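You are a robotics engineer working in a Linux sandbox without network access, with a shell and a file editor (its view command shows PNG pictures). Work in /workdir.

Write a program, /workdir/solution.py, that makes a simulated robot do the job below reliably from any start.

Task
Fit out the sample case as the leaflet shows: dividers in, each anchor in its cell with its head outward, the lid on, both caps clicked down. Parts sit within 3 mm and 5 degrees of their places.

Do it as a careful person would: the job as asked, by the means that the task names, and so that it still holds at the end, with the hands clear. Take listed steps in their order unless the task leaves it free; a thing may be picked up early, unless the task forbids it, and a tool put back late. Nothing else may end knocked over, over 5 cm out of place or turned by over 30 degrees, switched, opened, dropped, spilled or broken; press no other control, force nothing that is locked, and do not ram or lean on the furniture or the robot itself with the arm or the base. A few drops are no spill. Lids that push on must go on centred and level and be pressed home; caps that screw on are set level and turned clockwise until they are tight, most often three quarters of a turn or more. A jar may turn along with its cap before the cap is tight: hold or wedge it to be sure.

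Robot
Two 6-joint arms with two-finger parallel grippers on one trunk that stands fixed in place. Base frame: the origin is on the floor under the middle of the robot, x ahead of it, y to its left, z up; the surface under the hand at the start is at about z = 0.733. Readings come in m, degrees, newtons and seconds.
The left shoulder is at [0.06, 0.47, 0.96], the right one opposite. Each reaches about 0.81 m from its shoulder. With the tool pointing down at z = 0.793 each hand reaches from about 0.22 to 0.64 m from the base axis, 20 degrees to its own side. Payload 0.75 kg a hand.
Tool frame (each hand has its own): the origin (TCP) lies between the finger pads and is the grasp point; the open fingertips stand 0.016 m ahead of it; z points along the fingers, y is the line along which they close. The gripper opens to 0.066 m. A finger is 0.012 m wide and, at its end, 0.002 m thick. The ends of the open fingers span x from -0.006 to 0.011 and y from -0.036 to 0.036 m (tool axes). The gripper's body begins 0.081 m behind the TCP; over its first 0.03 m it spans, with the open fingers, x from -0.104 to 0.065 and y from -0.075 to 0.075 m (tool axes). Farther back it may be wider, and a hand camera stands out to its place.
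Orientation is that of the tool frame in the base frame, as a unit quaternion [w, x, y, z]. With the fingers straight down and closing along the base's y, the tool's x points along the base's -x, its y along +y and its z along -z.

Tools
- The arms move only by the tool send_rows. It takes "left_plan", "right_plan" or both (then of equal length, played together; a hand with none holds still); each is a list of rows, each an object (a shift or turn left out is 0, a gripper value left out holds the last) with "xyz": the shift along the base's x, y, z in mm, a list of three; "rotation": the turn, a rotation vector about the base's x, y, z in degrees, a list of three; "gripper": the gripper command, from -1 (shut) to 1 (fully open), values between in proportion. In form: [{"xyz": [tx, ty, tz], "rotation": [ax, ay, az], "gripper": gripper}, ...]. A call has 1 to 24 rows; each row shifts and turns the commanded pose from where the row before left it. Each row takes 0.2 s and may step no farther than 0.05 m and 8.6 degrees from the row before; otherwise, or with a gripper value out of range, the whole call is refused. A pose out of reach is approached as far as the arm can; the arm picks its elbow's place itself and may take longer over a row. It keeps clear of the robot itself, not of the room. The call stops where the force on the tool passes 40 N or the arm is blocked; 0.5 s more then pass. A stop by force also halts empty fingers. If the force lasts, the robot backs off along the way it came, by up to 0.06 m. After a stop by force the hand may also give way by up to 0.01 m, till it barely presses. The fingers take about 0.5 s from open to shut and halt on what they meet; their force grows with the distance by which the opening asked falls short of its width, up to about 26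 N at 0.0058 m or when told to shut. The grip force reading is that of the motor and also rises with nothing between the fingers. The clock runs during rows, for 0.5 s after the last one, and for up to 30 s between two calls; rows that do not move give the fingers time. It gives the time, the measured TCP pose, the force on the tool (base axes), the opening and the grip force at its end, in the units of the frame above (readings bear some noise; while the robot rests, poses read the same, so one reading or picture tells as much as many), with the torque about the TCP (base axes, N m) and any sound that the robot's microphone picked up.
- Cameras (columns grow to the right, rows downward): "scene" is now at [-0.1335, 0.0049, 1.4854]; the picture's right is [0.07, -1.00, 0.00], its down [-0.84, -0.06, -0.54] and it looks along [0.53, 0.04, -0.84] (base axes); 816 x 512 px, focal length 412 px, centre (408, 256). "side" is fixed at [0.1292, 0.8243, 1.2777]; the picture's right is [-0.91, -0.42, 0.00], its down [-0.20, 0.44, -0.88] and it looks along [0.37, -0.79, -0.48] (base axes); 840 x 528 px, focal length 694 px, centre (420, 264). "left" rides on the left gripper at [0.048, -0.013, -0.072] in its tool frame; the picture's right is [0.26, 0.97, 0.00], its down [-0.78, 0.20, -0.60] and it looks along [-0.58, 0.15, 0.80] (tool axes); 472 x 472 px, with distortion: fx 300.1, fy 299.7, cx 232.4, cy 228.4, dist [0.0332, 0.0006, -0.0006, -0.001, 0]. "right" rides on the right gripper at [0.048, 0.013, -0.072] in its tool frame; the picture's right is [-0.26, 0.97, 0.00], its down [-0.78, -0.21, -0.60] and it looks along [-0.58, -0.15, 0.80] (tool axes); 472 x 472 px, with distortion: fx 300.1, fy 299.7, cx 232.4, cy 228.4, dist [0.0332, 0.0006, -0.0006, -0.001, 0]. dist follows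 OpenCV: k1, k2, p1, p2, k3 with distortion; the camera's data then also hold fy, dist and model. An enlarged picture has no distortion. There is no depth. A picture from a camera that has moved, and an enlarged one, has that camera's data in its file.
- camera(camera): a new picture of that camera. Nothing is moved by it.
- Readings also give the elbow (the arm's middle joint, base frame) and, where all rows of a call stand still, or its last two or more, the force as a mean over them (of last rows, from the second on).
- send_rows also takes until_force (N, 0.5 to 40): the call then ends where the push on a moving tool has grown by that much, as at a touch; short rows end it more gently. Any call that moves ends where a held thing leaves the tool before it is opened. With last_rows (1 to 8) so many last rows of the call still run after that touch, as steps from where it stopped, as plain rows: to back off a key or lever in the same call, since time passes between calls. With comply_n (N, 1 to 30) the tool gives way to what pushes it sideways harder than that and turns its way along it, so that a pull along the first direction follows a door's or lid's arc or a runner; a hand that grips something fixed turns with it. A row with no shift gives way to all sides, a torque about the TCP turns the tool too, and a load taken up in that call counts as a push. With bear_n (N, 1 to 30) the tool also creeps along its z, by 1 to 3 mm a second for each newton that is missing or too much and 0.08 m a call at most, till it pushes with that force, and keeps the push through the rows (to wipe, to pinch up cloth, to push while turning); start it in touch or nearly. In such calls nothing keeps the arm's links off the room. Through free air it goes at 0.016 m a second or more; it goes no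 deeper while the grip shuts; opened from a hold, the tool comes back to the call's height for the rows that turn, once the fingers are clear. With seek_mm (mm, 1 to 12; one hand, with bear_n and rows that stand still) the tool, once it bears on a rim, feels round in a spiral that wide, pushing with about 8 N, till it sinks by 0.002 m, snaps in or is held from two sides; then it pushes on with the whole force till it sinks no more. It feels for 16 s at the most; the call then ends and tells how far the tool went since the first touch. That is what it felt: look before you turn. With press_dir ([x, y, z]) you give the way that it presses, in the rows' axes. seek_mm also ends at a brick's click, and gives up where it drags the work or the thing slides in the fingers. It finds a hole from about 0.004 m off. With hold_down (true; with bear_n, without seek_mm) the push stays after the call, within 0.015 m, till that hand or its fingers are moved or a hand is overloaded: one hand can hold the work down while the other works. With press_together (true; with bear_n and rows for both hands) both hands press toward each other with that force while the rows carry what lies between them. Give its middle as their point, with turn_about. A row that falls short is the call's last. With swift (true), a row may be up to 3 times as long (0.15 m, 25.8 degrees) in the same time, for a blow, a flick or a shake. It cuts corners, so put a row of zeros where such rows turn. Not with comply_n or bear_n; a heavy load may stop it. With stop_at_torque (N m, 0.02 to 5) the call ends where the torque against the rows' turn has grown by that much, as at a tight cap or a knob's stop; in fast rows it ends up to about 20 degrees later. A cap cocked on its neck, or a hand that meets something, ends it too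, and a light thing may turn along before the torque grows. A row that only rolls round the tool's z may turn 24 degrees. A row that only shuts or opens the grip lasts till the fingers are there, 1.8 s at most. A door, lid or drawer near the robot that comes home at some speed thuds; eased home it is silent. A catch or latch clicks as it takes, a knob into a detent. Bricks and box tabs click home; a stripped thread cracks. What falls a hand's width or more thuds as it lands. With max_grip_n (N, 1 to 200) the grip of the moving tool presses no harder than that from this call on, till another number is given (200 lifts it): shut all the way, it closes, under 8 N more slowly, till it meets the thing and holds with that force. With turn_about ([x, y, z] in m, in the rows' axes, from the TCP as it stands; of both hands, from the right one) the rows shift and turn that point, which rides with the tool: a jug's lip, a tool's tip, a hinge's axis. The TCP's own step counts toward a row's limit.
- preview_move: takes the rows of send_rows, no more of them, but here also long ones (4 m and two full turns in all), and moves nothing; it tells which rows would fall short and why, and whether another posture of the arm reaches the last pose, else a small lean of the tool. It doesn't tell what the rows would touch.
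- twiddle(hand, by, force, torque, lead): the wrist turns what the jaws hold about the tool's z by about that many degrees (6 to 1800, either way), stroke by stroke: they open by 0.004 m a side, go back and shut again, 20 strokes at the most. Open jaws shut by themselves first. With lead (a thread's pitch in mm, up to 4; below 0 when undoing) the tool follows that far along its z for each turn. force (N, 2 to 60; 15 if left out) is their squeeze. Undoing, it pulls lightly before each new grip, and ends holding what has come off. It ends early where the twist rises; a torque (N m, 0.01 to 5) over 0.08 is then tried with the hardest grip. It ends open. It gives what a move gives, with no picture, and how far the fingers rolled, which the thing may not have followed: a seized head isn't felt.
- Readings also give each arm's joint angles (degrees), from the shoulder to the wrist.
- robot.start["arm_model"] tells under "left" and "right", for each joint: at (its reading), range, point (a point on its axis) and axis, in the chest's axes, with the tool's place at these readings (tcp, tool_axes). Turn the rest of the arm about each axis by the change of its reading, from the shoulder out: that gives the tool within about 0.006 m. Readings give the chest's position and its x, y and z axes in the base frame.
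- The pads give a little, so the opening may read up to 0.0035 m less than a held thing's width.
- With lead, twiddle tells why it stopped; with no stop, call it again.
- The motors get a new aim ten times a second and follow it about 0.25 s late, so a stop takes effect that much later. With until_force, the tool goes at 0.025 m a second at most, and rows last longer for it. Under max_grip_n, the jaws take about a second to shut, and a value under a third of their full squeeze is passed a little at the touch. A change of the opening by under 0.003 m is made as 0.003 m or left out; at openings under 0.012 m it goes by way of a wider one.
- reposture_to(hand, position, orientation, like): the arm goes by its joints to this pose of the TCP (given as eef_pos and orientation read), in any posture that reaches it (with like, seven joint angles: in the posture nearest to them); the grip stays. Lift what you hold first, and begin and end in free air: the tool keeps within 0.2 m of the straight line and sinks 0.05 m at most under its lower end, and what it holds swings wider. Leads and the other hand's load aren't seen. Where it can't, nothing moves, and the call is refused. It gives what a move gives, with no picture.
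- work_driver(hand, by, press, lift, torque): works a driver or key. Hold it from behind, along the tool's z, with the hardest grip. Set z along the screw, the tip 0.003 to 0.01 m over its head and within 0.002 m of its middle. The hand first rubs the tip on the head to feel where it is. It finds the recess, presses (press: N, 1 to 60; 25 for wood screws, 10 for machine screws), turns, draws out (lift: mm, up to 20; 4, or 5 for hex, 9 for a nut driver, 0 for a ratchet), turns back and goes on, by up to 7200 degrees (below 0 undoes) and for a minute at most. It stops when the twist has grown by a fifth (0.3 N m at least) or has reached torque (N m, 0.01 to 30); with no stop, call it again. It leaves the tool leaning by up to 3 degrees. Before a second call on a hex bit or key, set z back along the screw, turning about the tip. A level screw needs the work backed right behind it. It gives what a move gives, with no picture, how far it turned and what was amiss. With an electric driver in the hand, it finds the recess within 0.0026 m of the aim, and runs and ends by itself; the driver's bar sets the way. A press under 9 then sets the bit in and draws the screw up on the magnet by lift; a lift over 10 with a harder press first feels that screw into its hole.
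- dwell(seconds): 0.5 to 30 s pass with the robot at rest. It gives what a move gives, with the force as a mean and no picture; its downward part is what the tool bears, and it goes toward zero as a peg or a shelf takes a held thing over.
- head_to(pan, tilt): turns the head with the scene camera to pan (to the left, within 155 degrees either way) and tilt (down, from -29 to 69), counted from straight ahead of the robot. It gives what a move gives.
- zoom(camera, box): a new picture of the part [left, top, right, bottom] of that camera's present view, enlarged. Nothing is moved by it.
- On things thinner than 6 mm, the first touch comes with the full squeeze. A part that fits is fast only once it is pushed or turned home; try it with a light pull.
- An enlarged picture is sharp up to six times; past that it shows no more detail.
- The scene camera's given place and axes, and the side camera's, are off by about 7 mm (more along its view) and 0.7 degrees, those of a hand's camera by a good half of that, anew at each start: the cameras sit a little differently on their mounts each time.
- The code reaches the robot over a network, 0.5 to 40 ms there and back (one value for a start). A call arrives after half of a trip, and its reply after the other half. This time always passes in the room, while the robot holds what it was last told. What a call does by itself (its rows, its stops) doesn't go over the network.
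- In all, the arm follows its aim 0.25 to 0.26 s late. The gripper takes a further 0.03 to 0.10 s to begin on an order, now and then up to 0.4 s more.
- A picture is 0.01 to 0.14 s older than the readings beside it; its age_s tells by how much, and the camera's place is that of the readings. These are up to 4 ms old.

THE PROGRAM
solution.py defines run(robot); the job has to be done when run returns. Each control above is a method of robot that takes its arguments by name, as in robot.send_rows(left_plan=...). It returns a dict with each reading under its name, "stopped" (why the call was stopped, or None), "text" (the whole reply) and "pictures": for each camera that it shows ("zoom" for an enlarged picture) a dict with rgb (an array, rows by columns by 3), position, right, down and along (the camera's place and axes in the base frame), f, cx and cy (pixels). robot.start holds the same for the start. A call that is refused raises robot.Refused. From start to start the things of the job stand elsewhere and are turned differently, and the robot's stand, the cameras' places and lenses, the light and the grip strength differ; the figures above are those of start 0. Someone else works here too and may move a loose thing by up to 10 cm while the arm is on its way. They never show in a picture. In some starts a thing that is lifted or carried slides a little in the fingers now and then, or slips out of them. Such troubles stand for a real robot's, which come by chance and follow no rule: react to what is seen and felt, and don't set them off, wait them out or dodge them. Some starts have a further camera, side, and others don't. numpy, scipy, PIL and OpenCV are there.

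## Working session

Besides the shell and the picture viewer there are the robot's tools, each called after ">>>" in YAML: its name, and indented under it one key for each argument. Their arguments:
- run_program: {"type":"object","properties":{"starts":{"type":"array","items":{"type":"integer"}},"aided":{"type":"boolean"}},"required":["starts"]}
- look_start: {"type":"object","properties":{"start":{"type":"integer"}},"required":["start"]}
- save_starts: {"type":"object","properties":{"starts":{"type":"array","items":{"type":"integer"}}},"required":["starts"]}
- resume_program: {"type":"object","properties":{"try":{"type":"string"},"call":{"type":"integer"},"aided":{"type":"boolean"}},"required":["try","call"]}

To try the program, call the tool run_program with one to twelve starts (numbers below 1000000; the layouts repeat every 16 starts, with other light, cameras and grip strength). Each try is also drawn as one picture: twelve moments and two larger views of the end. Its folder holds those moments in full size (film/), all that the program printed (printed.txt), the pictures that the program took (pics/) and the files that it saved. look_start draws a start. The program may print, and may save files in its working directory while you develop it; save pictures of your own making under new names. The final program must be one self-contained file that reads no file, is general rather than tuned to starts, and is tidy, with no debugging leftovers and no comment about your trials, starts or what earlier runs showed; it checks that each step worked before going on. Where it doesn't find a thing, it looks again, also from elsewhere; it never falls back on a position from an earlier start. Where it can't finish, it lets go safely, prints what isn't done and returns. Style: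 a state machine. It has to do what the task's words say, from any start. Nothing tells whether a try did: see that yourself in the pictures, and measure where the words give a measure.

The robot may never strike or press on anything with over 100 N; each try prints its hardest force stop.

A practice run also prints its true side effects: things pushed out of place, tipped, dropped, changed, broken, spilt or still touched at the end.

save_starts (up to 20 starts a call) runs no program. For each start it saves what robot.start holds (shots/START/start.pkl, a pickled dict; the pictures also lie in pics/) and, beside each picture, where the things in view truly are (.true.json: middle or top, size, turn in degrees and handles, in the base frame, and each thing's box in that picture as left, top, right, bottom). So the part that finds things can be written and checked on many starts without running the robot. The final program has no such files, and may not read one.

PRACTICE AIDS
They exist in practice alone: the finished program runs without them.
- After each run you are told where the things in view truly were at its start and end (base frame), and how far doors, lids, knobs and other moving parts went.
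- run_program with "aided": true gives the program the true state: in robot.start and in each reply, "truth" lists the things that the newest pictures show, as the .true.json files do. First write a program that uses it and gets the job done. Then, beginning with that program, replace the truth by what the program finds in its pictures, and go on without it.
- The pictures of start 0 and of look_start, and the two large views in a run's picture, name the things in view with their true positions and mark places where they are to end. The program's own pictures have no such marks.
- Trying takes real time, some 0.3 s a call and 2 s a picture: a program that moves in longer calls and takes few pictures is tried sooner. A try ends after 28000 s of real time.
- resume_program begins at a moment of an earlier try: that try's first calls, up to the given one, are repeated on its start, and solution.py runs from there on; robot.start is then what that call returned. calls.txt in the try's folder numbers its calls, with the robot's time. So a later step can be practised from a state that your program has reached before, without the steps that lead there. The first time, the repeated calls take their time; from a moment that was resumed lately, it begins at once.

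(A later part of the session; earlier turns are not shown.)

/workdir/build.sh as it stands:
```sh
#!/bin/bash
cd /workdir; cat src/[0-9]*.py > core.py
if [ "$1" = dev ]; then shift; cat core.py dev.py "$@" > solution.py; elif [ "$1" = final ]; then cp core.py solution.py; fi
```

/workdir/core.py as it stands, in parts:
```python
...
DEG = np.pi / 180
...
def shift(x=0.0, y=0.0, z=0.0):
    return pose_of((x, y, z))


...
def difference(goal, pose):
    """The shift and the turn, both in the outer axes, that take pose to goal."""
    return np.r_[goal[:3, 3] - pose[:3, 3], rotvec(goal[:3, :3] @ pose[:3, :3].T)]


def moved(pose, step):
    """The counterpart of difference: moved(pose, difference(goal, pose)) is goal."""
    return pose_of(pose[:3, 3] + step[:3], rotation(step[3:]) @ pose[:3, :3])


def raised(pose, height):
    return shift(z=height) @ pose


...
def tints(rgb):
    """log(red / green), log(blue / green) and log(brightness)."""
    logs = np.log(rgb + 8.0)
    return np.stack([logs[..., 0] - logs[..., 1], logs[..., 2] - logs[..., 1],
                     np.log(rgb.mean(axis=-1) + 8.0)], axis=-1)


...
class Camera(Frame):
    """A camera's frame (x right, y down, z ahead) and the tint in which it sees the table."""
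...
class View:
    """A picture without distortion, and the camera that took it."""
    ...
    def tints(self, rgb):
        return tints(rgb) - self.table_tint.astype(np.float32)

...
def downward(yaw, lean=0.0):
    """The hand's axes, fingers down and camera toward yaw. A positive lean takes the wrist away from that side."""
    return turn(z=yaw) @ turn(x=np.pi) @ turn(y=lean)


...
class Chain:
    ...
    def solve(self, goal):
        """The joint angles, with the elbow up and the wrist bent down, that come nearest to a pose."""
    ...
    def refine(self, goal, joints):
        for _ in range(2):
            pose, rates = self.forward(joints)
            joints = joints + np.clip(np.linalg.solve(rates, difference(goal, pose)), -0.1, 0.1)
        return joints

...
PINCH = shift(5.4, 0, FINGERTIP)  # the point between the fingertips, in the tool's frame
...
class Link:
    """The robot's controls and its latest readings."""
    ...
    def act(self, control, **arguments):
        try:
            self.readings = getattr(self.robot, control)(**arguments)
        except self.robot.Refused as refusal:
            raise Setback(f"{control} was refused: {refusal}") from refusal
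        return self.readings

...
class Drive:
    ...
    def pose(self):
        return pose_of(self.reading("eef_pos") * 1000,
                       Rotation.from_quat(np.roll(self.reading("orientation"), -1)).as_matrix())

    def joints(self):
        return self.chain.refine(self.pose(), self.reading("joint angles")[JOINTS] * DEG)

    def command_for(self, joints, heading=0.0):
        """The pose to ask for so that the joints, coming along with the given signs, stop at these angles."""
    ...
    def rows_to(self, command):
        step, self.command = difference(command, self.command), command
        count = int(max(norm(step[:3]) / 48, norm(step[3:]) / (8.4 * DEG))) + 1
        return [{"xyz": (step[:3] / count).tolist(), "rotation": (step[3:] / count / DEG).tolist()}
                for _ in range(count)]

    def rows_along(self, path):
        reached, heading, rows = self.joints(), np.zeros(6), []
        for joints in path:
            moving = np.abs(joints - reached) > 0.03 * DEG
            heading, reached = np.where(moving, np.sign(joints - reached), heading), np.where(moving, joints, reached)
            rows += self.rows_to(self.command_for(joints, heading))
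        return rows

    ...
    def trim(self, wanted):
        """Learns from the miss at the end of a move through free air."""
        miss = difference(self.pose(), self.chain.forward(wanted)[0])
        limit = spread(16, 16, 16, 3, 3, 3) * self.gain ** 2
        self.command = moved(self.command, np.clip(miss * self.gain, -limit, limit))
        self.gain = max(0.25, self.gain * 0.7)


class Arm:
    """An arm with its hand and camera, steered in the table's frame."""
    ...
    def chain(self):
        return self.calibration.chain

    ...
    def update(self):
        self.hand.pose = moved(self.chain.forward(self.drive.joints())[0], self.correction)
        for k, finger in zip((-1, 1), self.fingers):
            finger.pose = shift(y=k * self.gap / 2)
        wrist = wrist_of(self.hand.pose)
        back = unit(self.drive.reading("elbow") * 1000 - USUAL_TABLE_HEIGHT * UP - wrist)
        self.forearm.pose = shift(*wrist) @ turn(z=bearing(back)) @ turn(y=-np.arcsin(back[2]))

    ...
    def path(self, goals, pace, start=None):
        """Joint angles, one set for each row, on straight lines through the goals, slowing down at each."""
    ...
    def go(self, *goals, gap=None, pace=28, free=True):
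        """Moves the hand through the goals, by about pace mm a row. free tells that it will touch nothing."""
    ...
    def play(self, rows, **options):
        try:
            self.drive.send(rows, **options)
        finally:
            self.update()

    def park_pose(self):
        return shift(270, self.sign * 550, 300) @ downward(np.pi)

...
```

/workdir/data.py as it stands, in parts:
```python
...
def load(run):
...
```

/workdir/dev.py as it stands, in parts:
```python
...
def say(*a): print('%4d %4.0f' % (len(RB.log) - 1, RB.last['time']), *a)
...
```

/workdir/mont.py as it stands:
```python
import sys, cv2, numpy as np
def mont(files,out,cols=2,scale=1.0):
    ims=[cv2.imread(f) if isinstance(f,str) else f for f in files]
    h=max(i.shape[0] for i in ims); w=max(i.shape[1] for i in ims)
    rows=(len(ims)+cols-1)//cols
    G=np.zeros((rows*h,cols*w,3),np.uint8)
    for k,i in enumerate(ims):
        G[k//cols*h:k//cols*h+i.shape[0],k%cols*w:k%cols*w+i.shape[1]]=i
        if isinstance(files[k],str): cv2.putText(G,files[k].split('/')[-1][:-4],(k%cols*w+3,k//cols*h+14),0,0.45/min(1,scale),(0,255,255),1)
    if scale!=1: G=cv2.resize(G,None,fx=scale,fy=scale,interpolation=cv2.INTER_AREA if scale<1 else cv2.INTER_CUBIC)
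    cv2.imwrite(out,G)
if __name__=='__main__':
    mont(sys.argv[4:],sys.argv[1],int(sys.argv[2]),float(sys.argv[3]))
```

>>> run_program:
  starts: [3]
  aided: true

```text
start 3: the program ran to its end; ended at 307 s after 125 calls; force stops 0; side effects: none; picture: runs/014_start3/film.png
truly, at the start (base frame, m): wooden sample case middle [0.529, -0.036, 0.762], turned -91.0 degrees; red cross divider middle [0.327, -0.387, 0.76], turned -67.0 degrees; white long divider middle [0.351, -0.377, 0.76], turned -67.0 degrees; white long divider middle [0.375, -0.366, 0.76], turned -67.0 degrees; white long divider middle [0.399, -0.356, 0.76], turned -67.0 degrees; white long divider middle [0.423, -0.346, 0.76], turned -67.0 degrees; gold countersunk anchor middle [0.501, 0.344, 0.746], turned 91.0 degrees; gold stud anchor middle [0.378, 0.142, 0.747], turned 68.0 degrees; gold dome anchor middle [0.646, 0.213, 0.747], turned -100.0 degrees; gold hook anchor middle [0.442, 0.227, 0.748], turned 95.0 degrees; gold eye anchor middle [0.323, 0.352, 0.748], turned 92.0 degrees; silver countersunk anchor middle [0.374, 0.327, 0.746], turned -79.0 degrees; silver stud anchor middle [0.59, 0.207, 0.747], turned 94.0 degrees; silver dome anchor middle [0.297, 0.166, 0.747], turned -90.0 degrees; silver hook anchor middle [0.529, 0.227, 0.748], turned -76.0 degrees; silver eye anchor middle [0.433, 0.346, 0.748], turned 102.0 degrees
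truly, at the end (base frame, m): wooden sample case middle [0.529, -0.036, 0.762], turned -91.0 degrees; red cross divider middle [0.327, -0.387, 0.76], turned -67.0 degrees; white long divider middle [0.351, -0.377, 0.76], turned -67.0 degrees; white long divider middle [0.375, -0.366, 0.76], turned -67.0 degrees; white long divider middle [0.399, -0.356, 0.76], turned -67.0 degrees; white long divider middle [0.423, -0.346, 0.76], turned -67.0 degrees; gold countersunk anchor middle [0.501, 0.344, 0.746], turned 91.0 degrees; gold stud anchor middle [0.378, 0.142, 0.747], turned 68.0 degrees; gold dome anchor middle [0.646, 0.213, 0.747], turned -100.0 degrees; gold hook anchor middle [0.442, 0.227, 0.748], turned 95.0 degrees; gold eye anchor middle [0.323, 0.352, 0.748], turned 92.0 degrees; silver countersunk anchor middle [0.374, 0.327, 0.746], turned -79.0 degrees; silver stud anchor middle [0.59, 0.207, 0.747], turned 94.0 degrees; silver dome anchor middle [0.297, 0.166, 0.747], turned -90.0 degrees; silver hook anchor middle [0.529, 0.227, 0.748], turned -76.0 degrees; silver eye anchor middle [0.433, 0.346, 0.748], turned 102.0 degrees
```

```bash
cd /workdir && sed 's/  */ /g' runs/014_start3/printed.txt | head -30
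```

```text
 22 88 big+ mean [ 0.06 0.03 -0.22 -0.02 0.17 0. ] std [0.57 0.61 0.55 0.12 0.14 0.13] [0.06 0.17 0.33 0.13 0.23 0.11]
 38 160 big- mean [ 0.05 0.24 -0.41 -0.05 0.28 0. ] std [0.61 0.76 1.3 0.17 0.16 0.15] [0.07 0.12 0.29 0.1 0.18 0.16]
 54 226 +- mean [ 0.01 0.16 -0.41 0. 0.22 -0.09] std [0.53 0.71 1.08 0.15 0.13 0.12] [0.04 0.1 0.28 0.1 0.21 0.13]
 56 231 still [-0.3 2.7 1. 0.24 -0.08 0.16 0.15 0.32 -0.79 0.05 0.22 -0.02]
 57 232 still [-0.3 2.7 1. 0.24 -0.08 0.16 0.15 0.32 -0.79 0.05 0.22 -0.02]
 58 234 still [-0.3 2.7 1. 0.24 -0.08 0.16 0.15 0.32 -0.79 0.05 0.22 -0.02]
 66 243 tiny 0.001 mean [ 0.15 0.32 -0.79 0.05 0.22 -0.02] std [0. 0. 0. 0. 0. 0.] [0. 0. 0. 0. 0. 0.]
[0.22 0.22 0.22 0.22 0.22 0.22 0.22 0.22]
 74 252 tiny 0.01 mean [ 0.15 0.32 -0.79 0.05 0.22 -0.02] std [0. 0. 0. 0. 0. 0.] [0. 0. 0. 0. 0. 0.]
[0.22 0.22 0.22 0.22 0.22 0.22 0.22 0.22]
 82 261 tiny 0.1 mean [ 0.15 0.32 -0.79 0.05 0.22 -0.02] std [0. 0. 0. 0. 0. 0.] [0. 0. 0. 0. 0. 0.]
[0.22 0.22 0.22 0.22 0.22 0.22 0.22 0.22]
 90 270 tiny 0.3 mean [ 0.15 0.31 -0.78 0.05 0.21 -0.02] std [0. 0.05 0. 0. 0. 0. ] [0. 0.01 0.02 0. 0.01 0. ]
[0.22 0.22 0.22 0.22 0.22 0.2 0.2 0.2 ]
 98 280 still first mean [ 0.14 0.3 -0.75 0.05 0.2 -0.03] std [0. 0. 0. 0. 0. 0.] [0. 0. 0. 0. 0. 0.]
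 106 289 roll mean [ 0.15 0.19 -0.55 0.02 -0. -0.94] std [0. 0. 0. 0. 0. 0.71] [0. 0. 0. 0. 0. 0.71]
 114 300 gripper mean [ 0.15 0.19 -0.55 0.02 -0. -0.13] std [0. 0. 0. 0. 0. 0.06] [0. 0. 0. 0. 0. 0.06]
 124 307 reposture mean [ 0.15 0.19 -0.55 0.02 -0. -0.09] std [0. 0. 0. 0. 0. 0.] [0. 0. 0. 0. 0. 0.]
every row is in reach
 125 307 END wall 127 cpu 1



 
```

```bash
cd /workdir && cat > tmp/m3.py <<'EOF'

def main(rb):
    link=Link(rb); arms=[Arm(link,s) for s in ('left','right')]
    for a in arms: a.go(a.park_pose(),gap=30)
    a=arms[1]; d=a.drive; G=shift(330,10,200)@downward(90*DEG); a.go(G); T=d.joints(); P0=d.pose()
    for name,axis in (('z',[0,0,-1,0,0,0]),('rx',[0,0,0,DEG/3,0,0]),('rz',[0,0,0,0,0,DEG])):
      for s in (0.1,0.2,0.4,0.8,1.6,3.2):
        R=[]
        for k in range(12):
            a.play(d.rows_to(moved(d.command,np.array(axis)*s))+[{}]*3); R.append((d.joints()-d.chain.refine(d.command,d.joints()))/DEG)
        R=np.array(R); say(name,s,'j5',(R[:,4]*100).astype(int),'j4',(R[:,3]*100).astype(int))
EOF
./build.sh dev tmp/m3.py
```

```text
(no output)
```

>>> run_program:
  starts: [3]

```text
start 3: the program ran to its end; ended at 301 s after 222 calls; force stops 0; side effects: none; picture: runs/015_start3/film.png
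truly, at the start (base frame, m): wooden sample case middle [0.529, -0.036, 0.762], turned -91.0 degrees; red cross divider middle [0.327, -0.387, 0.76], turned -67.0 degrees; white long divider middle [0.351, -0.377, 0.76], turned -67.0 degrees; white long divider middle [0.375, -0.366, 0.76], turned -67.0 degrees; white long divider middle [0.399, -0.356, 0.76], turned -67.0 degrees; white long divider middle [0.423, -0.346, 0.76], turned -67.0 degrees; gold countersunk anchor middle [0.501, 0.344, 0.746], turned 91.0 degrees; gold stud anchor middle [0.378, 0.142, 0.747], turned 68.0 degrees; gold dome anchor middle [0.646, 0.213, 0.747], turned -100.0 degrees; gold hook anchor middle [0.442, 0.227, 0.748], turned 95.0 degrees; gold eye anchor middle [0.323, 0.352, 0.748], turned 92.0 degrees; silver countersunk anchor middle [0.374, 0.327, 0.746], turned -79.0 degrees; silver stud anchor middle [0.59, 0.207, 0.747], turned 94.0 degrees; silver dome anchor middle [0.297, 0.166, 0.747], turned -90.0 degrees; silver hook anchor middle [0.529, 0.227, 0.748], turned -76.0 degrees; silver eye anchor middle [0.433, 0.346, 0.748], turned 102.0 degrees
truly, at the end (base frame, m): wooden sample case middle [0.529, -0.036, 0.762], turned -91.0 degrees; red cross divider middle [0.327, -0.387, 0.76], turned -67.0 degrees; white long divider middle [0.351, -0.377, 0.76], turned -67.0 degrees; white long divider middle [0.375, -0.366, 0.76], turned -67.0 degrees; white long divider middle [0.399, -0.356, 0.76], turned -67.0 degrees; white long divider middle [0.423, -0.346, 0.76], turned -67.0 degrees; gold countersunk anchor middle [0.501, 0.344, 0.746], turned 91.0 degrees; gold stud anchor middle [0.378, 0.142, 0.747], turned 68.0 degrees; gold dome anchor middle [0.646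, 0.213, 0.747], turned -100.0 degrees; gold hook anchor middle [0.442, 0.227, 0.748], turned 95.0 degrees; gold eye anchor middle [0.323, 0.352, 0.748], turned 92.0 degrees; silver countersunk anchor middle [0.374, 0.327, 0.746], turned -79.0 degrees; silver stud anchor middle [0.59, 0.207, 0.747], turned 94.0 degrees; silver dome anchor middle [0.297, 0.166, 0.747], turned -90.0 degrees; silver hook anchor middle [0.529, 0.227, 0.748], turned -76.0 degrees; silver eye anchor middle [0.433, 0.346, 0.748], turned 102.0 degrees
```

```bash
cd /workdir && sed 's/  */ /g' runs/015_start3/printed.txt | head -30
```

```text
 18 32 z 0.1 j5 [16 18 20 17 19 21 23 25 27 29 31 33] j4 [-4 -4 -4 -4 -4 -4 -4 -4 -4 -4 -4 -4]
 30 48 z 0.2 j5 [46 50 54 45 49 53 57 61 65 68 21 37] j4 [-4 -4 -4 -4 -4 -4 -4 -4 -4 -4 -2 -2]
 42 64 z 0.4 j5 [45 33 41 48 41 48 30 38 46 40 38 25] j4 [-2 -6 -6 -6 1 1 1 1 1 1 1 1]
 54 79 z 0.8 j5 [22 25 22 18 33 31 31 65 56 58 52 45] j4 [ 1 1 1 1 1 1 1 -6 1 -12 -9 -12]
 66 95 z 1.6 j5 [40 66 40 26 38 47 40 60 40 48 44 56] j4 [-12 1 -1 -1 -12 1 -12 1 1 -1 -1 1]
 78 111 z 3.2 j5 [37 26 17 42 50 13 15 34 20 23 40 37] j4 [ 1 -7 -7 1 -4 -7 -7 -1 -1 -1 -1 -4]
 90 127 rx 0.1 j5 [ 43 48 53 58 63 69 74 79 84 89 95 100] j4 [ -6 -7 -9 -11 -12 -14 -16 -18 -19 -21 -23 -24]
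 102 143 rx 0.2 j5 [ 62 72 83 93 120 130 8 18 28 38 49 59] j4 [ -5 -8 -12 -15 -16 -19 -29 -32 -36 -39 -42 -46]
 114 158 rx 0.4 j5 [ 80 43 64 84 82 102 123 21 42 62 83 96] j4 [ -9 -8 -15 -22 -18 -25 -32 -10 -17 -25 -32 -4]
 126 174 rx 0.8 j5 [ 77 60 32 57 97 89 68 108 22 61 21 49] j4 [-28 -3 -15 5 -9 -33 -4 -19 11 -4 -20 1]
 138 190 rx 1.6 j5 [ 48 37 80 11 58 68 87 48 63 105 85 91] j4 [-29 -24 -23 -37 -35 -12 -42 -15 -46 -45 -10 -46]
 150 206 rx 3.2 j5 [58 36 85 73 35 54 24 66 46 59 42 53] j4 [-26 -25 -35 -37 -28 -56 -69 -64 -28 -72 -31 -30]
 162 222 rz 0.1 j5 [28 23 45 40 35 31 26 21 16 2 -2 -7] j4 [-51 -56 -42 -47 -52 -57 -61 -66 -71 -9 -14 -19]
 174 238 rz 0.2 j5 [-17 6 22 12 2 9 0 -11 16 6 -3 -13] j4 [-28 3 -13 -22 -31 -27 -36 -45 -63 -71 -80 -88]
 186 254 rz 0.4 j5 [ 7 -13 42 21 14 -4 -1 -23 50 16 -9 25] j4 [-30 -46 -40 -54 -53 -31 -14 -29 -51 -28 -15 -22]
 198 269 rz 0.8 j5 [ 22 20 20 25 17 -30 12 17 5 26 10 21] j4 [-24 -27 -15 -9 1 -22 -15 -21 -19 -30 -18 -13]
 210 285 rz 1.6 j5 [ 27 -14 -24 -21 1 11 28 18 25 30 47 18] j4 [-11 -31 -32 -32 -34 -38 -41 -55 -52 -54 -25 -66]
 222 301 rz 3.2 j5 [ -4 -2 23 7 4 -5 0 -9 -28 11 -23 10] j4 [-48 -36 -15 -29 -20 0 -25 -8 -6 -23 -21 -6]
 222 301 END wall 129 cpu 1



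 
```

```bash
cd /workdir && cat > tmp/m3.py <<'EOF'

def main(rb):
    link=Link(rb); arms=[Arm(link,s) for s in ('left','right')]
    for a in arms: a.go(a.park_pose(),gap=30)
    a=arms[1]; d=a.drive; G=shift(330,-60,150)@downward(90*DEG); a.go(G); T=d.joints(); P0=d.pose()
    def res(): return np.r_[difference(d.pose(),P0)/U,(d.joints()-T)/DEG]
    def rep(name,R): R=np.array(R); say(name,'mean',R.mean(0)[6:12],'std',R.std(0)[:6],R.std(0)[6:12])
    def to(C,like):
        k=dict(like=np.insert(d.chain.refine(C,T)/DEG,2,0).tolist()) if like else {}
        link.act('reposture_to',hand='right',position=(C[:3,3]/1000).tolist(),orientation=np.roll(Rotation.from_matrix(C[:3,:3]).as_quat(),1).tolist(),**k); d.command=C
    for like in (0,1):
      for k in (-4,-1.5):
        R=[]
        for i in range(12): to(d.command_for(T,k),like); to(d.command_for(T,1),like); R.append(res())
        rep('rep like%d %g'%(like,k),R)
    for s in (0.5,2):
        R=[]
        for k in range(14):
            to(raised(d.command,-s),1); R.append((d.joints()-d.chain.refine(d.command,d.joints()))/DEG)
        R=np.array(R); say(s,'j5',(R[:,4]*100).astype(int),'j2',(R[:,1]*100).astype(int))
    print(RB.last['text'][:300])
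    R=[]
    for k in range(30):
        a.play([{'xyz':[10,10,20]},{},{},{'xyz':[-10,-10,-20]}]+[{}]*8); R.append(res())
    rep('rows',R); R=np.array(R); print((R-R.mean(0))[:,:6].T.round(1))
EOF
./build.sh dev tmp/m3.py
```

```text
(no output)
```

>>> run_program:
  starts: [3]
  aided: true

```text
start 3: the program ran to its end; ended at 198 s after 160 calls; force stops 0; side effects: none; picture: runs/016_start3/film.png
truly, at the start (base frame, m): wooden sample case middle [0.529, -0.036, 0.762], turned -91.0 degrees; red cross divider middle [0.327, -0.387, 0.76], turned -67.0 degrees; white long divider middle [0.351, -0.377, 0.76], turned -67.0 degrees; white long divider middle [0.375, -0.366, 0.76], turned -67.0 degrees; white long divider middle [0.399, -0.356, 0.76], turned -67.0 degrees; white long divider middle [0.423, -0.346, 0.76], turned -67.0 degrees; gold countersunk anchor middle [0.501, 0.344, 0.746], turned 91.0 degrees; gold stud anchor middle [0.378, 0.142, 0.747], turned 68.0 degrees; gold dome anchor middle [0.646, 0.213, 0.747], turned -100.0 degrees; gold hook anchor middle [0.442, 0.227, 0.748], turned 95.0 degrees; gold eye anchor middle [0.323, 0.352, 0.748], turned 92.0 degrees; silver countersunk anchor middle [0.374, 0.327, 0.746], turned -79.0 degrees; silver stud anchor middle [0.59, 0.207, 0.747], turned 94.0 degrees; silver dome anchor middle [0.297, 0.166, 0.747], turned -90.0 degrees; silver hook anchor middle [0.529, 0.227, 0.748], turned -76.0 degrees; silver eye anchor middle [0.433, 0.346, 0.748], turned 102.0 degrees
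truly, at the end (base frame, m): wooden sample case middle [0.529, -0.036, 0.762], turned -91.0 degrees; red cross divider middle [0.327, -0.387, 0.76], turned -67.0 degrees; white long divider middle [0.351, -0.377, 0.76], turned -67.0 degrees; white long divider middle [0.375, -0.366, 0.76], turned -67.0 degrees; white long divider middle [0.399, -0.356, 0.76], turned -67.0 degrees; white long divider middle [0.423, -0.346, 0.76], turned -67.0 degrees; gold countersunk anchor middle [0.501, 0.344, 0.746], turned 91.0 degrees; gold stud anchor middle [0.378, 0.142, 0.747], turned 68.0 degrees; gold dome anchor middle [0.646, 0.213, 0.747], turned -100.0 degrees; gold hook anchor middle [0.442, 0.227, 0.748], turned 95.0 degrees; gold eye anchor middle [0.323, 0.352, 0.748], turned 92.0 degrees; silver countersunk anchor middle [0.374, 0.327, 0.746], turned -79.0 degrees; silver stud anchor middle [0.59, 0.207, 0.747], turned 94.0 degrees; silver dome anchor middle [0.297, 0.166, 0.747], turned -90.0 degrees; silver hook anchor middle [0.529, 0.227, 0.748], turned -76.0 degrees; silver eye anchor middle [0.433, 0.346, 0.748], turned 102.0 degrees
```

```bash
cd /workdir && sed 's/  */ /g' runs/016_start3/printed.txt | head -30
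```

```text
 30 35 rep like0 -4 mean [ 0. -0.06 -0.13 -0.06 0.06 0.15] std [0.29 0.31 0.24 0.07 0.08 0.08] [0.05 0.11 0.16 0.07 0.13 0.13]
 54 53 rep like0 -1.5 mean [-0.02 -0.1 0.03 -0.04 -0.04 0.02] std [0.23 0.29 0.46 0.1 0.09 0.13] [0.02 0.13 0.19 0.05 0.19 0.13]
 78 72 rep like1 -4 mean [-0.01 -0.11 -0.03 -0.06 -0.02 0.11] std [0.17 0.39 0.25 0.07 0.12 0.09] [0.05 0.09 0.17 0.11 0.15 0.09]
 102 90 rep like1 -1.5 mean [-0.05 -0.11 0.02 0. -0.01 0.14] std [0.23 0.23 0.32 0.11 0.08 0.04] [0.03 0.11 0.16 0.04 0.19 0.05]
 116 100 0.5 j5 [ 3 11 0 8 -8 0 6 -3 5 -5 -1 0 6 13] j2 [44 41 43 39 36 32 29 44 43 42 45 39 49 45]
 130 110 2 j5 [-7 -6 -1 4 4 -5 -4 11 1 -5 8 2 10 8] j2 [37 26 39 38 39 38 31 41 46 39 34 35 49 46]
time: 109.9
left_eef_pos: [0.2705, 0.55, 1.0295]
left_orientation: [-0.005, 0.004, 1.0, 0.002]
left_force: [-4.4, -3.0, -4.7]
left_wrist_torque: [-0.02, 0.03, 0.06]
left_finger_gap: 0.0299
left_finger_force: 0.1
left_joint angles: [-20.4, -24.8, 0.0, 120.2, -0.4, 85.2, -20.8]
left_elbow: [-0.0068, 0
 160 198 rows mean [ 0.07 3.61 2.76 0.02 -5.27 0.23] std [0.37 0.43 0.69 0.1 0.07 0.03] [0.02 0.06 0.15 0.04 0.13 0.04]
[[-0.1 -0. 0.2 0.1 0.9 0.3 -0.1 -0.2 -0.1 0.1 0.1 -0.5 0.4 -0.6 0.4 -0.1 0.1 0.4 0.5 0.3 0.3 0.3 -0.2 -0. -0.4 0.2 0.1 -0.4 -0.8 -0.7]
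 [ 0.3 0.3 0.7 0.2 0.8 0.5 -0.1 -0.2 -0. -0. -0. -0.4 0.5 -0.4 0.5 -0.5 0.2 0.4 0.5 0.3 0.2 0.2 -0.4 -0.2 -0.4 0.3 0.2 -0.5 -0.9 -0.9]
 [ 1. 1. 1. 0.4 1.2 0.2 -0.4 -0.7 -0.3 0.1 0.3 -0.7 0.5 -0.9 0.4 -1.3 0.6 0.1 0.2 0.1 0.1 0.3 -0.1 0. -0.8 0.2 0.1 -0.7 -1.1 -1.6]
 [ 0.2 0.2 0.3 0. 0.1 0. -0.1 -0.1 -0.1 0. 0. -0.1 0. -0.1 0. 0. 0. 0. 0.2 0. 0. -0.1 -0.1 -0.1 -0.1 -0.1 -0.1 -0.1 -0.2 -0.1]
 [-0. -0. -0.1 -0. -0.1 -0. 0. 0. 0. 0.1 0.1 0. -0. 0. -0. -0. -0. -0. -0. -0. -0. 0. 0. 0. 0. 0. 0. 0. 0.2 0. ]
 [-0.1 -0.1 0. -0.1 0. 0. 0. 0. 0. 0. 0. 0. 0. 0. 0. 0. 0. 0. 0. 0. 0. 0. 0. 0. 0. 0. 0. 0. 0. -0.1]]
 160 198 END wall 90 cpu 0



 
```

```bash
cd /workdir && cat > tmp/m3.py <<'EOF'

def main(rb):
    link=Link(rb); arms=[Arm(link,s) for s in ('left','right')]
    for a in arms: a.go(a.park_pose(),gap=30)
    a=arms[1]; d=a.drive; G=shift(330,-20,150)@downward(90*DEG); a.go(G); T=d.joints(); P0=d.pose()
    def res(): return np.r_[difference(d.pose(),P0)/U,(d.joints()-T)/DEG]
    def rep(name,R): R=np.array(R)[1:]; say(name,'mean',R.mean(0)[:6],'std',R.std(0)[:6],R.std(0)[6:12])
    X=lambda *v:{'xyz':list(v)}; Ro=lambda *v:{'rotation':list(v)}
    up=[X(0,0,24),{}]; down=[X(0,0,-15),X(0,0,-3),X(0,0,-3),X(0,0,-3),{},{}]
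    for name,rows in [('A',up+down),('B',[Ro(1,1,1),Ro(-1,-1,-1)]+up+down),('C',[X(10,-10,0),{},X(-10,10,0)]+up+down),('D',up+[X(0,0,-21),X(0,0,-1),X(0,0,-1),X(0,0,-1),{},{}]),('E',up+[X(0,0,-12),X(0,0,-6),X(0,0,-6),{},{}]),('F',up+down+[Ro(2,2,2),{},Ro(-2,-2,-2),{},{}]),('G',[X(0,0,3),X(0,0,-3),{}])]:
        R=[]
        for k in range(16): a.play(rows); R.append(res())
        rep(name,R)
    R=[]
    for k in range(16): a.play(up); a.play(down); R.append(res())
    rep('two calls',R)
    R=[]
    for k in range(16): a.play([Ro(1,1,1)]+up); a.play([Ro(-1,-1,-1)]+down); R.append(res())
    rep('two calls rot',R)
EOF
./build.sh dev tmp/m3.py
```

```text
(no output)
```

>>> run_program:
  starts: [3]
  aided: true

```text
start 3: the program ran to its end; ended at 357 s after 182 calls; force stops 0; side effects: none; picture: runs/017_start3/film.png
truly, at the start (base frame, m): wooden sample case middle [0.529, -0.036, 0.762], turned -91.0 degrees; red cross divider middle [0.327, -0.387, 0.76], turned -67.0 degrees; white long divider middle [0.351, -0.377, 0.76], turned -67.0 degrees; white long divider middle [0.375, -0.366, 0.76], turned -67.0 degrees; white long divider middle [0.399, -0.356, 0.76], turned -67.0 degrees; white long divider middle [0.423, -0.346, 0.76], turned -67.0 degrees; gold countersunk anchor middle [0.501, 0.344, 0.746], turned 91.0 degrees; gold stud anchor middle [0.378, 0.142, 0.747], turned 68.0 degrees; gold dome anchor middle [0.646, 0.213, 0.747], turned -100.0 degrees; gold hook anchor middle [0.442, 0.227, 0.748], turned 95.0 degrees; gold eye anchor middle [0.323, 0.352, 0.748], turned 92.0 degrees; silver countersunk anchor middle [0.374, 0.327, 0.746], turned -79.0 degrees; silver stud anchor middle [0.59, 0.207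, 0.747], turned 94.0 degrees; silver dome anchor middle [0.297, 0.166, 0.747], turned -90.0 degrees; silver hook anchor middle [0.529, 0.227, 0.748], turned -76.0 degrees; silver eye anchor middle [0.433, 0.346, 0.748], turned 102.0 degrees
truly, at the end (base frame, m): wooden sample case middle [0.529, -0.036, 0.762], turned -91.0 degrees; red cross divider middle [0.327, -0.387, 0.76], turned -67.0 degrees; white long divider middle [0.351, -0.377, 0.76], turned -67.0 degrees; white long divider middle [0.375, -0.366, 0.76], turned -67.0 degrees; white long divider middle [0.399, -0.356, 0.76], turned -67.0 degrees; white long divider middle [0.423, -0.346, 0.76], turned -67.0 degrees; gold countersunk anchor middle [0.501, 0.344, 0.746], turned 91.0 degrees; gold stud anchor middle [0.378, 0.142, 0.747], turned 68.0 degrees; gold dome anchor middle [0.646, 0.213, 0.747], turned -100.0 degrees; gold hook anchor middle [0.442, 0.227, 0.748], turned 95.0 degrees; gold eye anchor middle [0.323, 0.352, 0.748], turned 92.0 degrees; silver countersunk anchor middle [0.374, 0.327, 0.746], turned -79.0 degrees; silver stud anchor middle [0.59, 0.207, 0.747], turned 94.0 degrees; silver dome anchor middle [0.297, 0.166, 0.747], turned -90.0 degrees; silver hook anchor middle [0.529, 0.227, 0.748], turned -76.0 degrees; silver eye anchor middle [0.433, 0.346, 0.748], turned 102.0 degrees
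```

```bash
cd /workdir && sed 's/  */ /g' runs/017_start3/printed.txt | head -10
```

```text
 22 50 A mean [ 1.37 2.99 3.01 0.55 -0.36 -0. ] std [0.24 0.39 0.63 0.08 0.05 0. ] [0.02 0.04 0.15 0.04 0.09 0.03]
 38 90 B mean [ 0.63 3.73 3.07 0.5 -0.15 0.06] std [0.43 0.41 0.96 0.12 0.1 0.14] [0.03 0.09 0.16 0.07 0.12 0.17]
 54 134 C mean [ 0.45 4.25 3.68 0.51 -0.17 0.05] std [0.46 0.38 0.55 0.09 0.04 0.08] [0.05 0.06 0.12 0.05 0.1 0.06]
 70 168 D mean [ 1.02 3.93 3.88 0.51 -0.15 -0.04] std [0.24 0.48 0.84 0.1 0.05 0.04] [0.02 0.04 0.17 0.04 0.1 0.05]
 86 198 E mean [ 0.97 3.9 3.44 0.47 -0.16 -0.08] std [0.11 0.3 0.51 0.04 0.05 0.02] [0.02 0.02 0.11 0.03 0.08 0.03]
 102 248 F mean [-0.43 0.98 -1.57 0.1 0.1 -0.03] std [0.37 0.53 0.66 0.15 0.12 0.12] [0.05 0.07 0.15 0.09 0.23 0.18]
 118 266 G mean [ 0.04 1.17 0.46 -0. -0.06 -0.18] std [0.15 0.22 0.16 0.1 0.03 0.06] [0.01 0.03 0.05 0.04 0.1 0.05]
 150 308 two calls mean [ 1.31 3.33 3.03 0.45 -0.3 -0.16] std [0.23 0.3 0.59 0.05 0.04 0. ] [0.02 0.02 0.14 0.03 0.1 0.02]
 182 357 two calls rot mean [ 0.89 3.73 4. 0.67 -0.15 -0.02] std [0.34 0.43 0.74 0.13 0.08 0.12] [0.03 0.08 0.18 0.1 0.15 0.13]
 182 357 END wall 153 cpu 1
```

```bash
cd /workdir
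cat > tmp/m3.py <<'EOF'

def main(rb):
    link=Link(rb); arms=[Arm(link,s) for s in ('left','right')]
    for a in arms: a.go(a.park_pose(),gap=30)
    a=arms[1]; d=a.drive; rng=np.random.default_rng(0)
    X=lambda *v:{'xyz':list(v)}
    def to(C): link.act('reposture_to',hand='right',position=(C[:3,3]/1000).tolist(),orientation=np.roll(Rotation.from_matrix(C[:3,:3]).as_quat(),1).tolist()); d.command=C; a.update()
    for mode in ('plain','hop','hop+xyz','two','rep'):
        M=[];S=[]
        for G in (shift(310,10,90)@downward(90*DEG),shift(400,20,90)@downward(-90*DEG,-15*DEG),shift(380,-200,90)@downward(180*DEG,10*DEG),shift(330,30,90)@downward(0*DEG,0)):
            a.go(raised(G,60),raised(G,8)); d.gain=.6; m=[]
            for k in range(6):
                if mode=='plain': a.go(G,pace=6)
                elif mode=='hop': a.go(raised(G,6),G,pace=6)
                else:
                    p=a.path([raised(G,10),raised(G,6)],6); down=[X(0,0,-3),X(0,0,-3),{},{}]; q=a.chain.solve(G)
                    if mode=='hop+xyz': a.play(d.rows_along(p)+down)
                    elif mode=='two': a.play(d.rows_along(p)); a.play(down)
                    else: a.play(d.rows_along(p)); to(d.command_for(q,np.sign(q-d.joints())))
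                    d.trim(q)
                d.gain=max(d.gain,.4); m.append(difference(a.hand.pose@PINCH,G@PINCH)/U)
                if k%2:
                    h=a.hand.pose; d.command=raised(d.command,-8); a.play([X(0,0,-2)]*4+[{},{}]); S.append(difference(a.hand.pose@PINCH,h@PINCH)/U)
            M.append(m)
        M=np.array(M); S=np.array(S); rms=lambda x:np.sqrt((x.reshape(-1,6)**2).mean(0))
        say(mode,'first',rms(M[:,0]),'later',rms(M[:,1:]),'sink',S.mean(0),S.std(0))
EOF
./build.sh dev tmp/m3.py
```

```text
(no output)
```

>>> run_program:
  starts: [3]
  aided: true

```text
start 3: the program ran to its end; ended at 299 s after 125 calls; force stops 1, the hardest at 40 N; side effects: none; picture: runs/018_start3/film.png
truly, at the start (base frame, m): wooden sample case middle [0.529, -0.036, 0.762], turned -91.0 degrees; red cross divider middle [0.327, -0.387, 0.76], turned -67.0 degrees; white long divider middle [0.351, -0.377, 0.76], turned -67.0 degrees; white long divider middle [0.375, -0.366, 0.76], turned -67.0 degrees; white long divider middle [0.399, -0.356, 0.76], turned -67.0 degrees; white long divider middle [0.423, -0.346, 0.76], turned -67.0 degrees; gold countersunk anchor middle [0.501, 0.344, 0.746], turned 91.0 degrees; gold stud anchor middle [0.378, 0.142, 0.747], turned 68.0 degrees; gold dome anchor middle [0.646, 0.213, 0.747], turned -100.0 degrees; gold hook anchor middle [0.442, 0.227, 0.748], turned 95.0 degrees; gold eye anchor middle [0.323, 0.352, 0.748], turned 92.0 degrees; silver countersunk anchor middle [0.374, 0.327, 0.746], turned -79.0 degrees; silver stud anchor middle [0.59, 0.207, 0.747], turned 94.0 degrees; silver dome anchor middle [0.297, 0.166, 0.747], turned -90.0 degrees; silver hook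 anchor middle [0.529, 0.227, 0.748], turned -76.0 degrees; silver eye anchor middle [0.433, 0.346, 0.748], turned 102.0 degrees
truly, at the end (base frame, m): wooden sample case middle [0.529, -0.036, 0.762], turned -91.0 degrees; red cross divider middle [0.327, -0.387, 0.76], turned -67.0 degrees; white long divider middle [0.351, -0.377, 0.76], turned -67.0 degrees; white long divider middle [0.375, -0.366, 0.76], turned -67.0 degrees; white long divider middle [0.399, -0.356, 0.76], turned -67.0 degrees; white long divider middle [0.423, -0.346, 0.76], turned -67.0 degrees; gold countersunk anchor middle [0.501, 0.344, 0.746], turned 91.0 degrees; gold stud anchor middle [0.378, 0.142, 0.747], turned 68.0 degrees; gold dome anchor middle [0.646, 0.213, 0.747], turned -100.0 degrees; gold hook anchor middle [0.442, 0.227, 0.748], turned 95.0 degrees; gold eye anchor middle [0.323, 0.352, 0.748], turned 92.0 degrees; silver countersunk anchor middle [0.374, 0.327, 0.746], turned -79.0 degrees; silver stud anchor middle [0.59, 0.207, 0.747], turned 94.0 degrees; silver dome anchor middle [0.297, 0.166, 0.747], turned -90.0 degrees; silver hook anchor middle [0.529, 0.227, 0.748], turned -76.0 degrees; silver eye anchor middle [0.433, 0.346, 0.748], turned 102.0 degrees
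```

```bash
cd /workdir && sed 's/  */ /g' runs/018_start3/printed.txt | head -16
```

```text
 47 94 plain first [0.59 0.38 1.21 0.1 0.06 0.15] later [0.47 0.62 1.21 0.16 0.17 0.12] sink [ 1.29 1.65 -2.88 0.47 -0.37 -0.01] [0.75 0.82 2.31 0.19 0.16 0.07]
 91 197 hop first [0.62 0.63 1.36 0.3 0.12 0.13] later [0.46 0.74 1.14 0.22 0.12 0.18] sink [-0.03 0.07 -7.79 -0.04 0. 0. ] [0.8 1.07 1.6 0.29 0.2 0.1 ]
 125 299 STOPPED stopped in row 2 (right hand): the force on the tool passed its limit at 40 N (the readings are from after the stop); the commanded pose is now the measured one
CRASH
Traceback (most recent call last):
 File "solution.py", line 1723, in run
 try: (globals().get('main') or _real_run)(RB)
 ~~~~~~~~~~~~~~~~~~~~~~~~~~~~~~~~~~~~^^^^
 File "solution.py", line 1737, in main
 a.go(raised(G,60),raised(G,8)); d.gain=.6; m=[]
 ~~~~^^^^^^^^^^^^^^^^^^^^^^^^^^
 File "solution.py", line 995, in go
 self.play(rows)
 ~~~~~~~~~^^^^^^
 File "solution.py", line 1031, in play
 self.drive.send(rows, **options)
```

```bash
cd /workdir && cat data.py | head -30; python3 - <<'EOF'
import cv2,numpy as np
from mont import mont
d='runs/012_start3/pics/'
ims=[cv2.imread(d+f'{n}_zoom.png') for n in (433,434)]
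g=[np.uint8(255*(i/255.)**.6) for i in ims]
mont([cv2.resize(g[0],None,fx=1.3,fy=1.3),cv2.resize(g[1][150:456,240:560],None,fx=2,fy=2)],'tmp/a.png',2)
EOF
```

```text
import pickle, cv2, numpy as np, glob
def load(run):
    log=pickle.load(open(run+'/log.pkl','rb')); out=[]; last=log[0][2]
    for i,(n,k,o) in enumerate(log):
        if 'left_eef_pos' in o: last=o
        if i and o['pictures']:
            c,p=list(o['pictures'].items())[0]
            out.append(dict(i=i,tag=o.get('tag'),cam=k['camera'],pic=p,kind=c,last=last,truth=o.get('truth')))
    files=[f for f in glob.glob(run+'/pics/*.png') if '/000_' not in f]
    files.sort(key=lambda f:int(f.split('/')[-1].split('_')[0]))
    assert len(files)==len(out),(len(files),len(out))
    for f,o in zip(files,out): o['file']=f
    return log,out
def pic(o):
    p=dict(o['pic']); p['rgb']=cv2.imread(o['file'])[...,::-1].copy(); return p
def proj(p,X):
    d=np.asarray(X)-p['position']*1000; z=d@p['along']
    return np.stack([p['cx']+p['f']*(d@p['right'])/z-.5,p['cy']+p['f']*(d@p['down'])/z-.5],-1)
def rect(p,O,a,b,xr,yr,s=8,grid=5,pj=None):
    xs=np.arange(xr[0]*s,xr[1]*s)/s; ys=np.arange(yr[1]*s,yr[0]*s,-1)/s
    X=O+xs[None,:,None]*a+ys[:,None,None]*b
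    uv=(pj(X) if pj else proj(p,X)).astype(np.float32)
    im=cv2.remap(p['rgb'],uv[...,0],uv[...,1],cv2.INTER_CUBIC)[...,::-1].copy()
    im=np.uint8(np.clip(im*(120/np.median(im)),0,255)); ov=im.copy()
    for x in range(-300,300,grid):
        if xr[0]<=x<xr[1]:
            c=int((x-xr[0])*s); cv2.line(ov,(c,0),(c,im.shape[0]),(255,255,0),1)
            if x%(2*grid)==0: cv2.putText(im,str(x),(c+1,10),0,0.35,(0,0,255)); cv2.putText(ov,str(x),(c+1,10),0,0.35,(0,0,255))
    for y in range(-300,300,grid):
        if yr[0]<y<=yr[1]:
```

View /workdir/tmp/a.png

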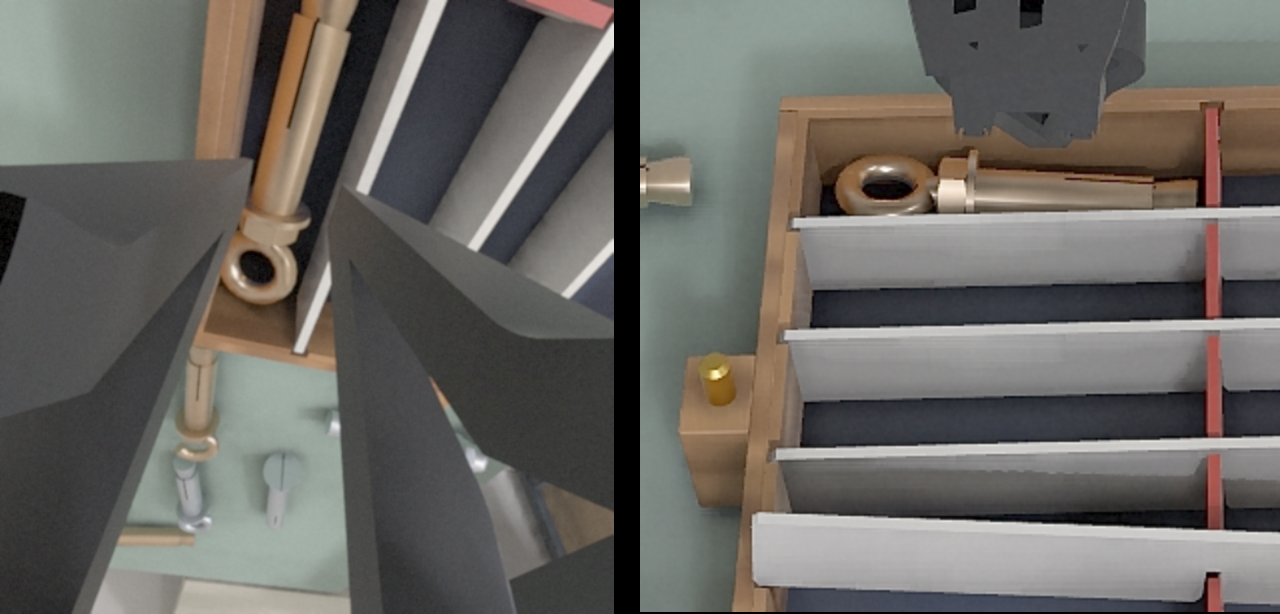

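```bash
cd /workdir && export OMP_NUM_THREADS=1 && python3 - <<'EOF'
from core import *; import data
np.set_printoptions(precision=2,suppress=True)
log,P=data.load('runs/012_start3'); cams={}
for o in P:
    if o['cam']=='right' or 120<o['i']<350: continue
    p=data.pic(o); c=cams.setdefault(o['cam'],Camera(o['cam'],p,np.eye(4))); o['v']=View(c,p)
    if o['i']>350: print(o['i'],o['cam'],c.table_tint,end='; ')
print()
h,s=P[-2]['v'],P[-1]['v']
def T(v,x,y): t=v.tints(v.rgb[int(y)-2:int(y)+3,int(x)-2:int(x)+3]).reshape(-1,3); return t.mean(0),t.std(0)
for n,x,y in [('felt dark',275,60),('felt dark2',365,50),('felt',440,80),('felt',560,150),('gold orange',288,80),('gold',320,80),('gold edge',325,115),('white side',385,90),('white side',520,100),('white top',410,60),('wood top',225,60),('wood in',250,60),('wood in2',260,320),('red',560,5)]: print('hand',n,*T(h,x/1.3,y/1.3))
for n,x,y in [('felt dark',825,205),('felt',1000,300),('felt',1000,505),('white side',1000,250),('white side',1000,490),('wood in',1100,150),('gold',1060,200),('gold',1060,185)]: print('scene',n,*T(s,(x-640)/2+240,y/2+150))
print([t for t in P[-1]['truth'] if 'gold eye' in t['name']])
print([[t['yaw'] for t in o['truth'] if 'gold eye' in t['name']] for o in P[-20::2]])
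EOF
```

```text
355 left [-0.12 -0.09  4.42]; 356 scene [-0.14 -0.07  4.56]; 360 left [-0.12 -0.09  4.5 ]; 361 scene [-0.14 -0.07  4.55]; 364 left [-0.12 -0.09  4.53]; 365 scene [-0.14 -0.07  4.55]; 370 left [-0.11 -0.1   4.69]; 371 scene [-0.14 -0.07  4.63]; 373 left [-0.11 -0.1   4.67]; 374 scene [-0.14 -0.07  4.64]; 375 left [-0.11 -0.1   4.69]; 376 scene [-0.14 -0.07  4.64]; 381 left [-0.1  -0.1   4.64]; 382 scene [-0.14 -0.07  4.63]; 387 left [-0.11 -0.1   4.66]; 388 scene [-0.14 -0.07  4.63]; 391 left [-0.12 -0.09  4.76]; 392 scene [-0.14 -0.07  4.64]; 
hand felt dark [ 0.22  0.06 -2.22] [0.03 0.04 0.04]
hand felt dark2 [ 0.11  0.19 -2.13] [0.05 0.05 0.06]
hand felt [ 0.09  0.24 -1.29] [0.01 0.01 0.02]
hand felt [ 0.08  0.22 -1.33] [0.02 0.01 0.02]
hand gold orange [ 0.69 -0.64 -0.42] [0.01 0.03 0.04]
hand gold [ 0.31 -0.16  0.17] [0.01 0.01 0.04]
hand gold edge [ 0.26 -0.07 -0.84] [0.04 0.08 0.64]
hand white side [ 0.23  0.02 -0.54] [0.01 0.   0.02]
hand white side [ 0.16  0.04 -0.52] [0.01 0.01 0.02]
hand white top [0.15 0.06 0.51] [0.   0.   0.05]
hand wood top [ 0.48 -0.25 -0.16] [0.01 0.02 0.04]
hand wood in [ 0.39 -0.12 -0.47] [0.02 0.02 0.1 ]
hand wood in2 [ 0.5  -0.32 -1.03] [0.01 0.03 0.06]
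hand red [ 0.87  0.06 -0.03] [0.   0.01 0.01]
scene felt dark [ 0.19  0.12 -2.17] [0.07 0.06 0.13]
scene felt [ 0.08  0.23 -1.23] [0.01 0.02 0.04]
scene felt [ 0.17  0.07 -1.05] [0.01 0.01 0.08]
scene white side [0.15 0.07 0.1 ] [0.   0.01 0.03]
scene white side [ 0.17  0.02 -0.65] [0.01 0.01 0.06]
scene wood in [ 0.48 -0.32 -0.77] [0.01 0.02 0.05]
scene gold [ 0.31 -0.14 -0.11] [0.01 0.02 0.13]
scene gold [ 0.37 -0.18 -0.33] [0.02 0.01 0.07]
[{'name': 'gold eye anchor', 'centre': [0.433, 0.086, 0.754], 'size': [0.024, 0.028, 0.099], 'yaw': 163.0, 'tilt': 85, 'foot_top_z': [0.735, 0.774]}]
[[92.0], [92.0], [92.0], [92.0], [96.0], [94.0], [94.0], [102.0], [98.0], [163.0]]
```

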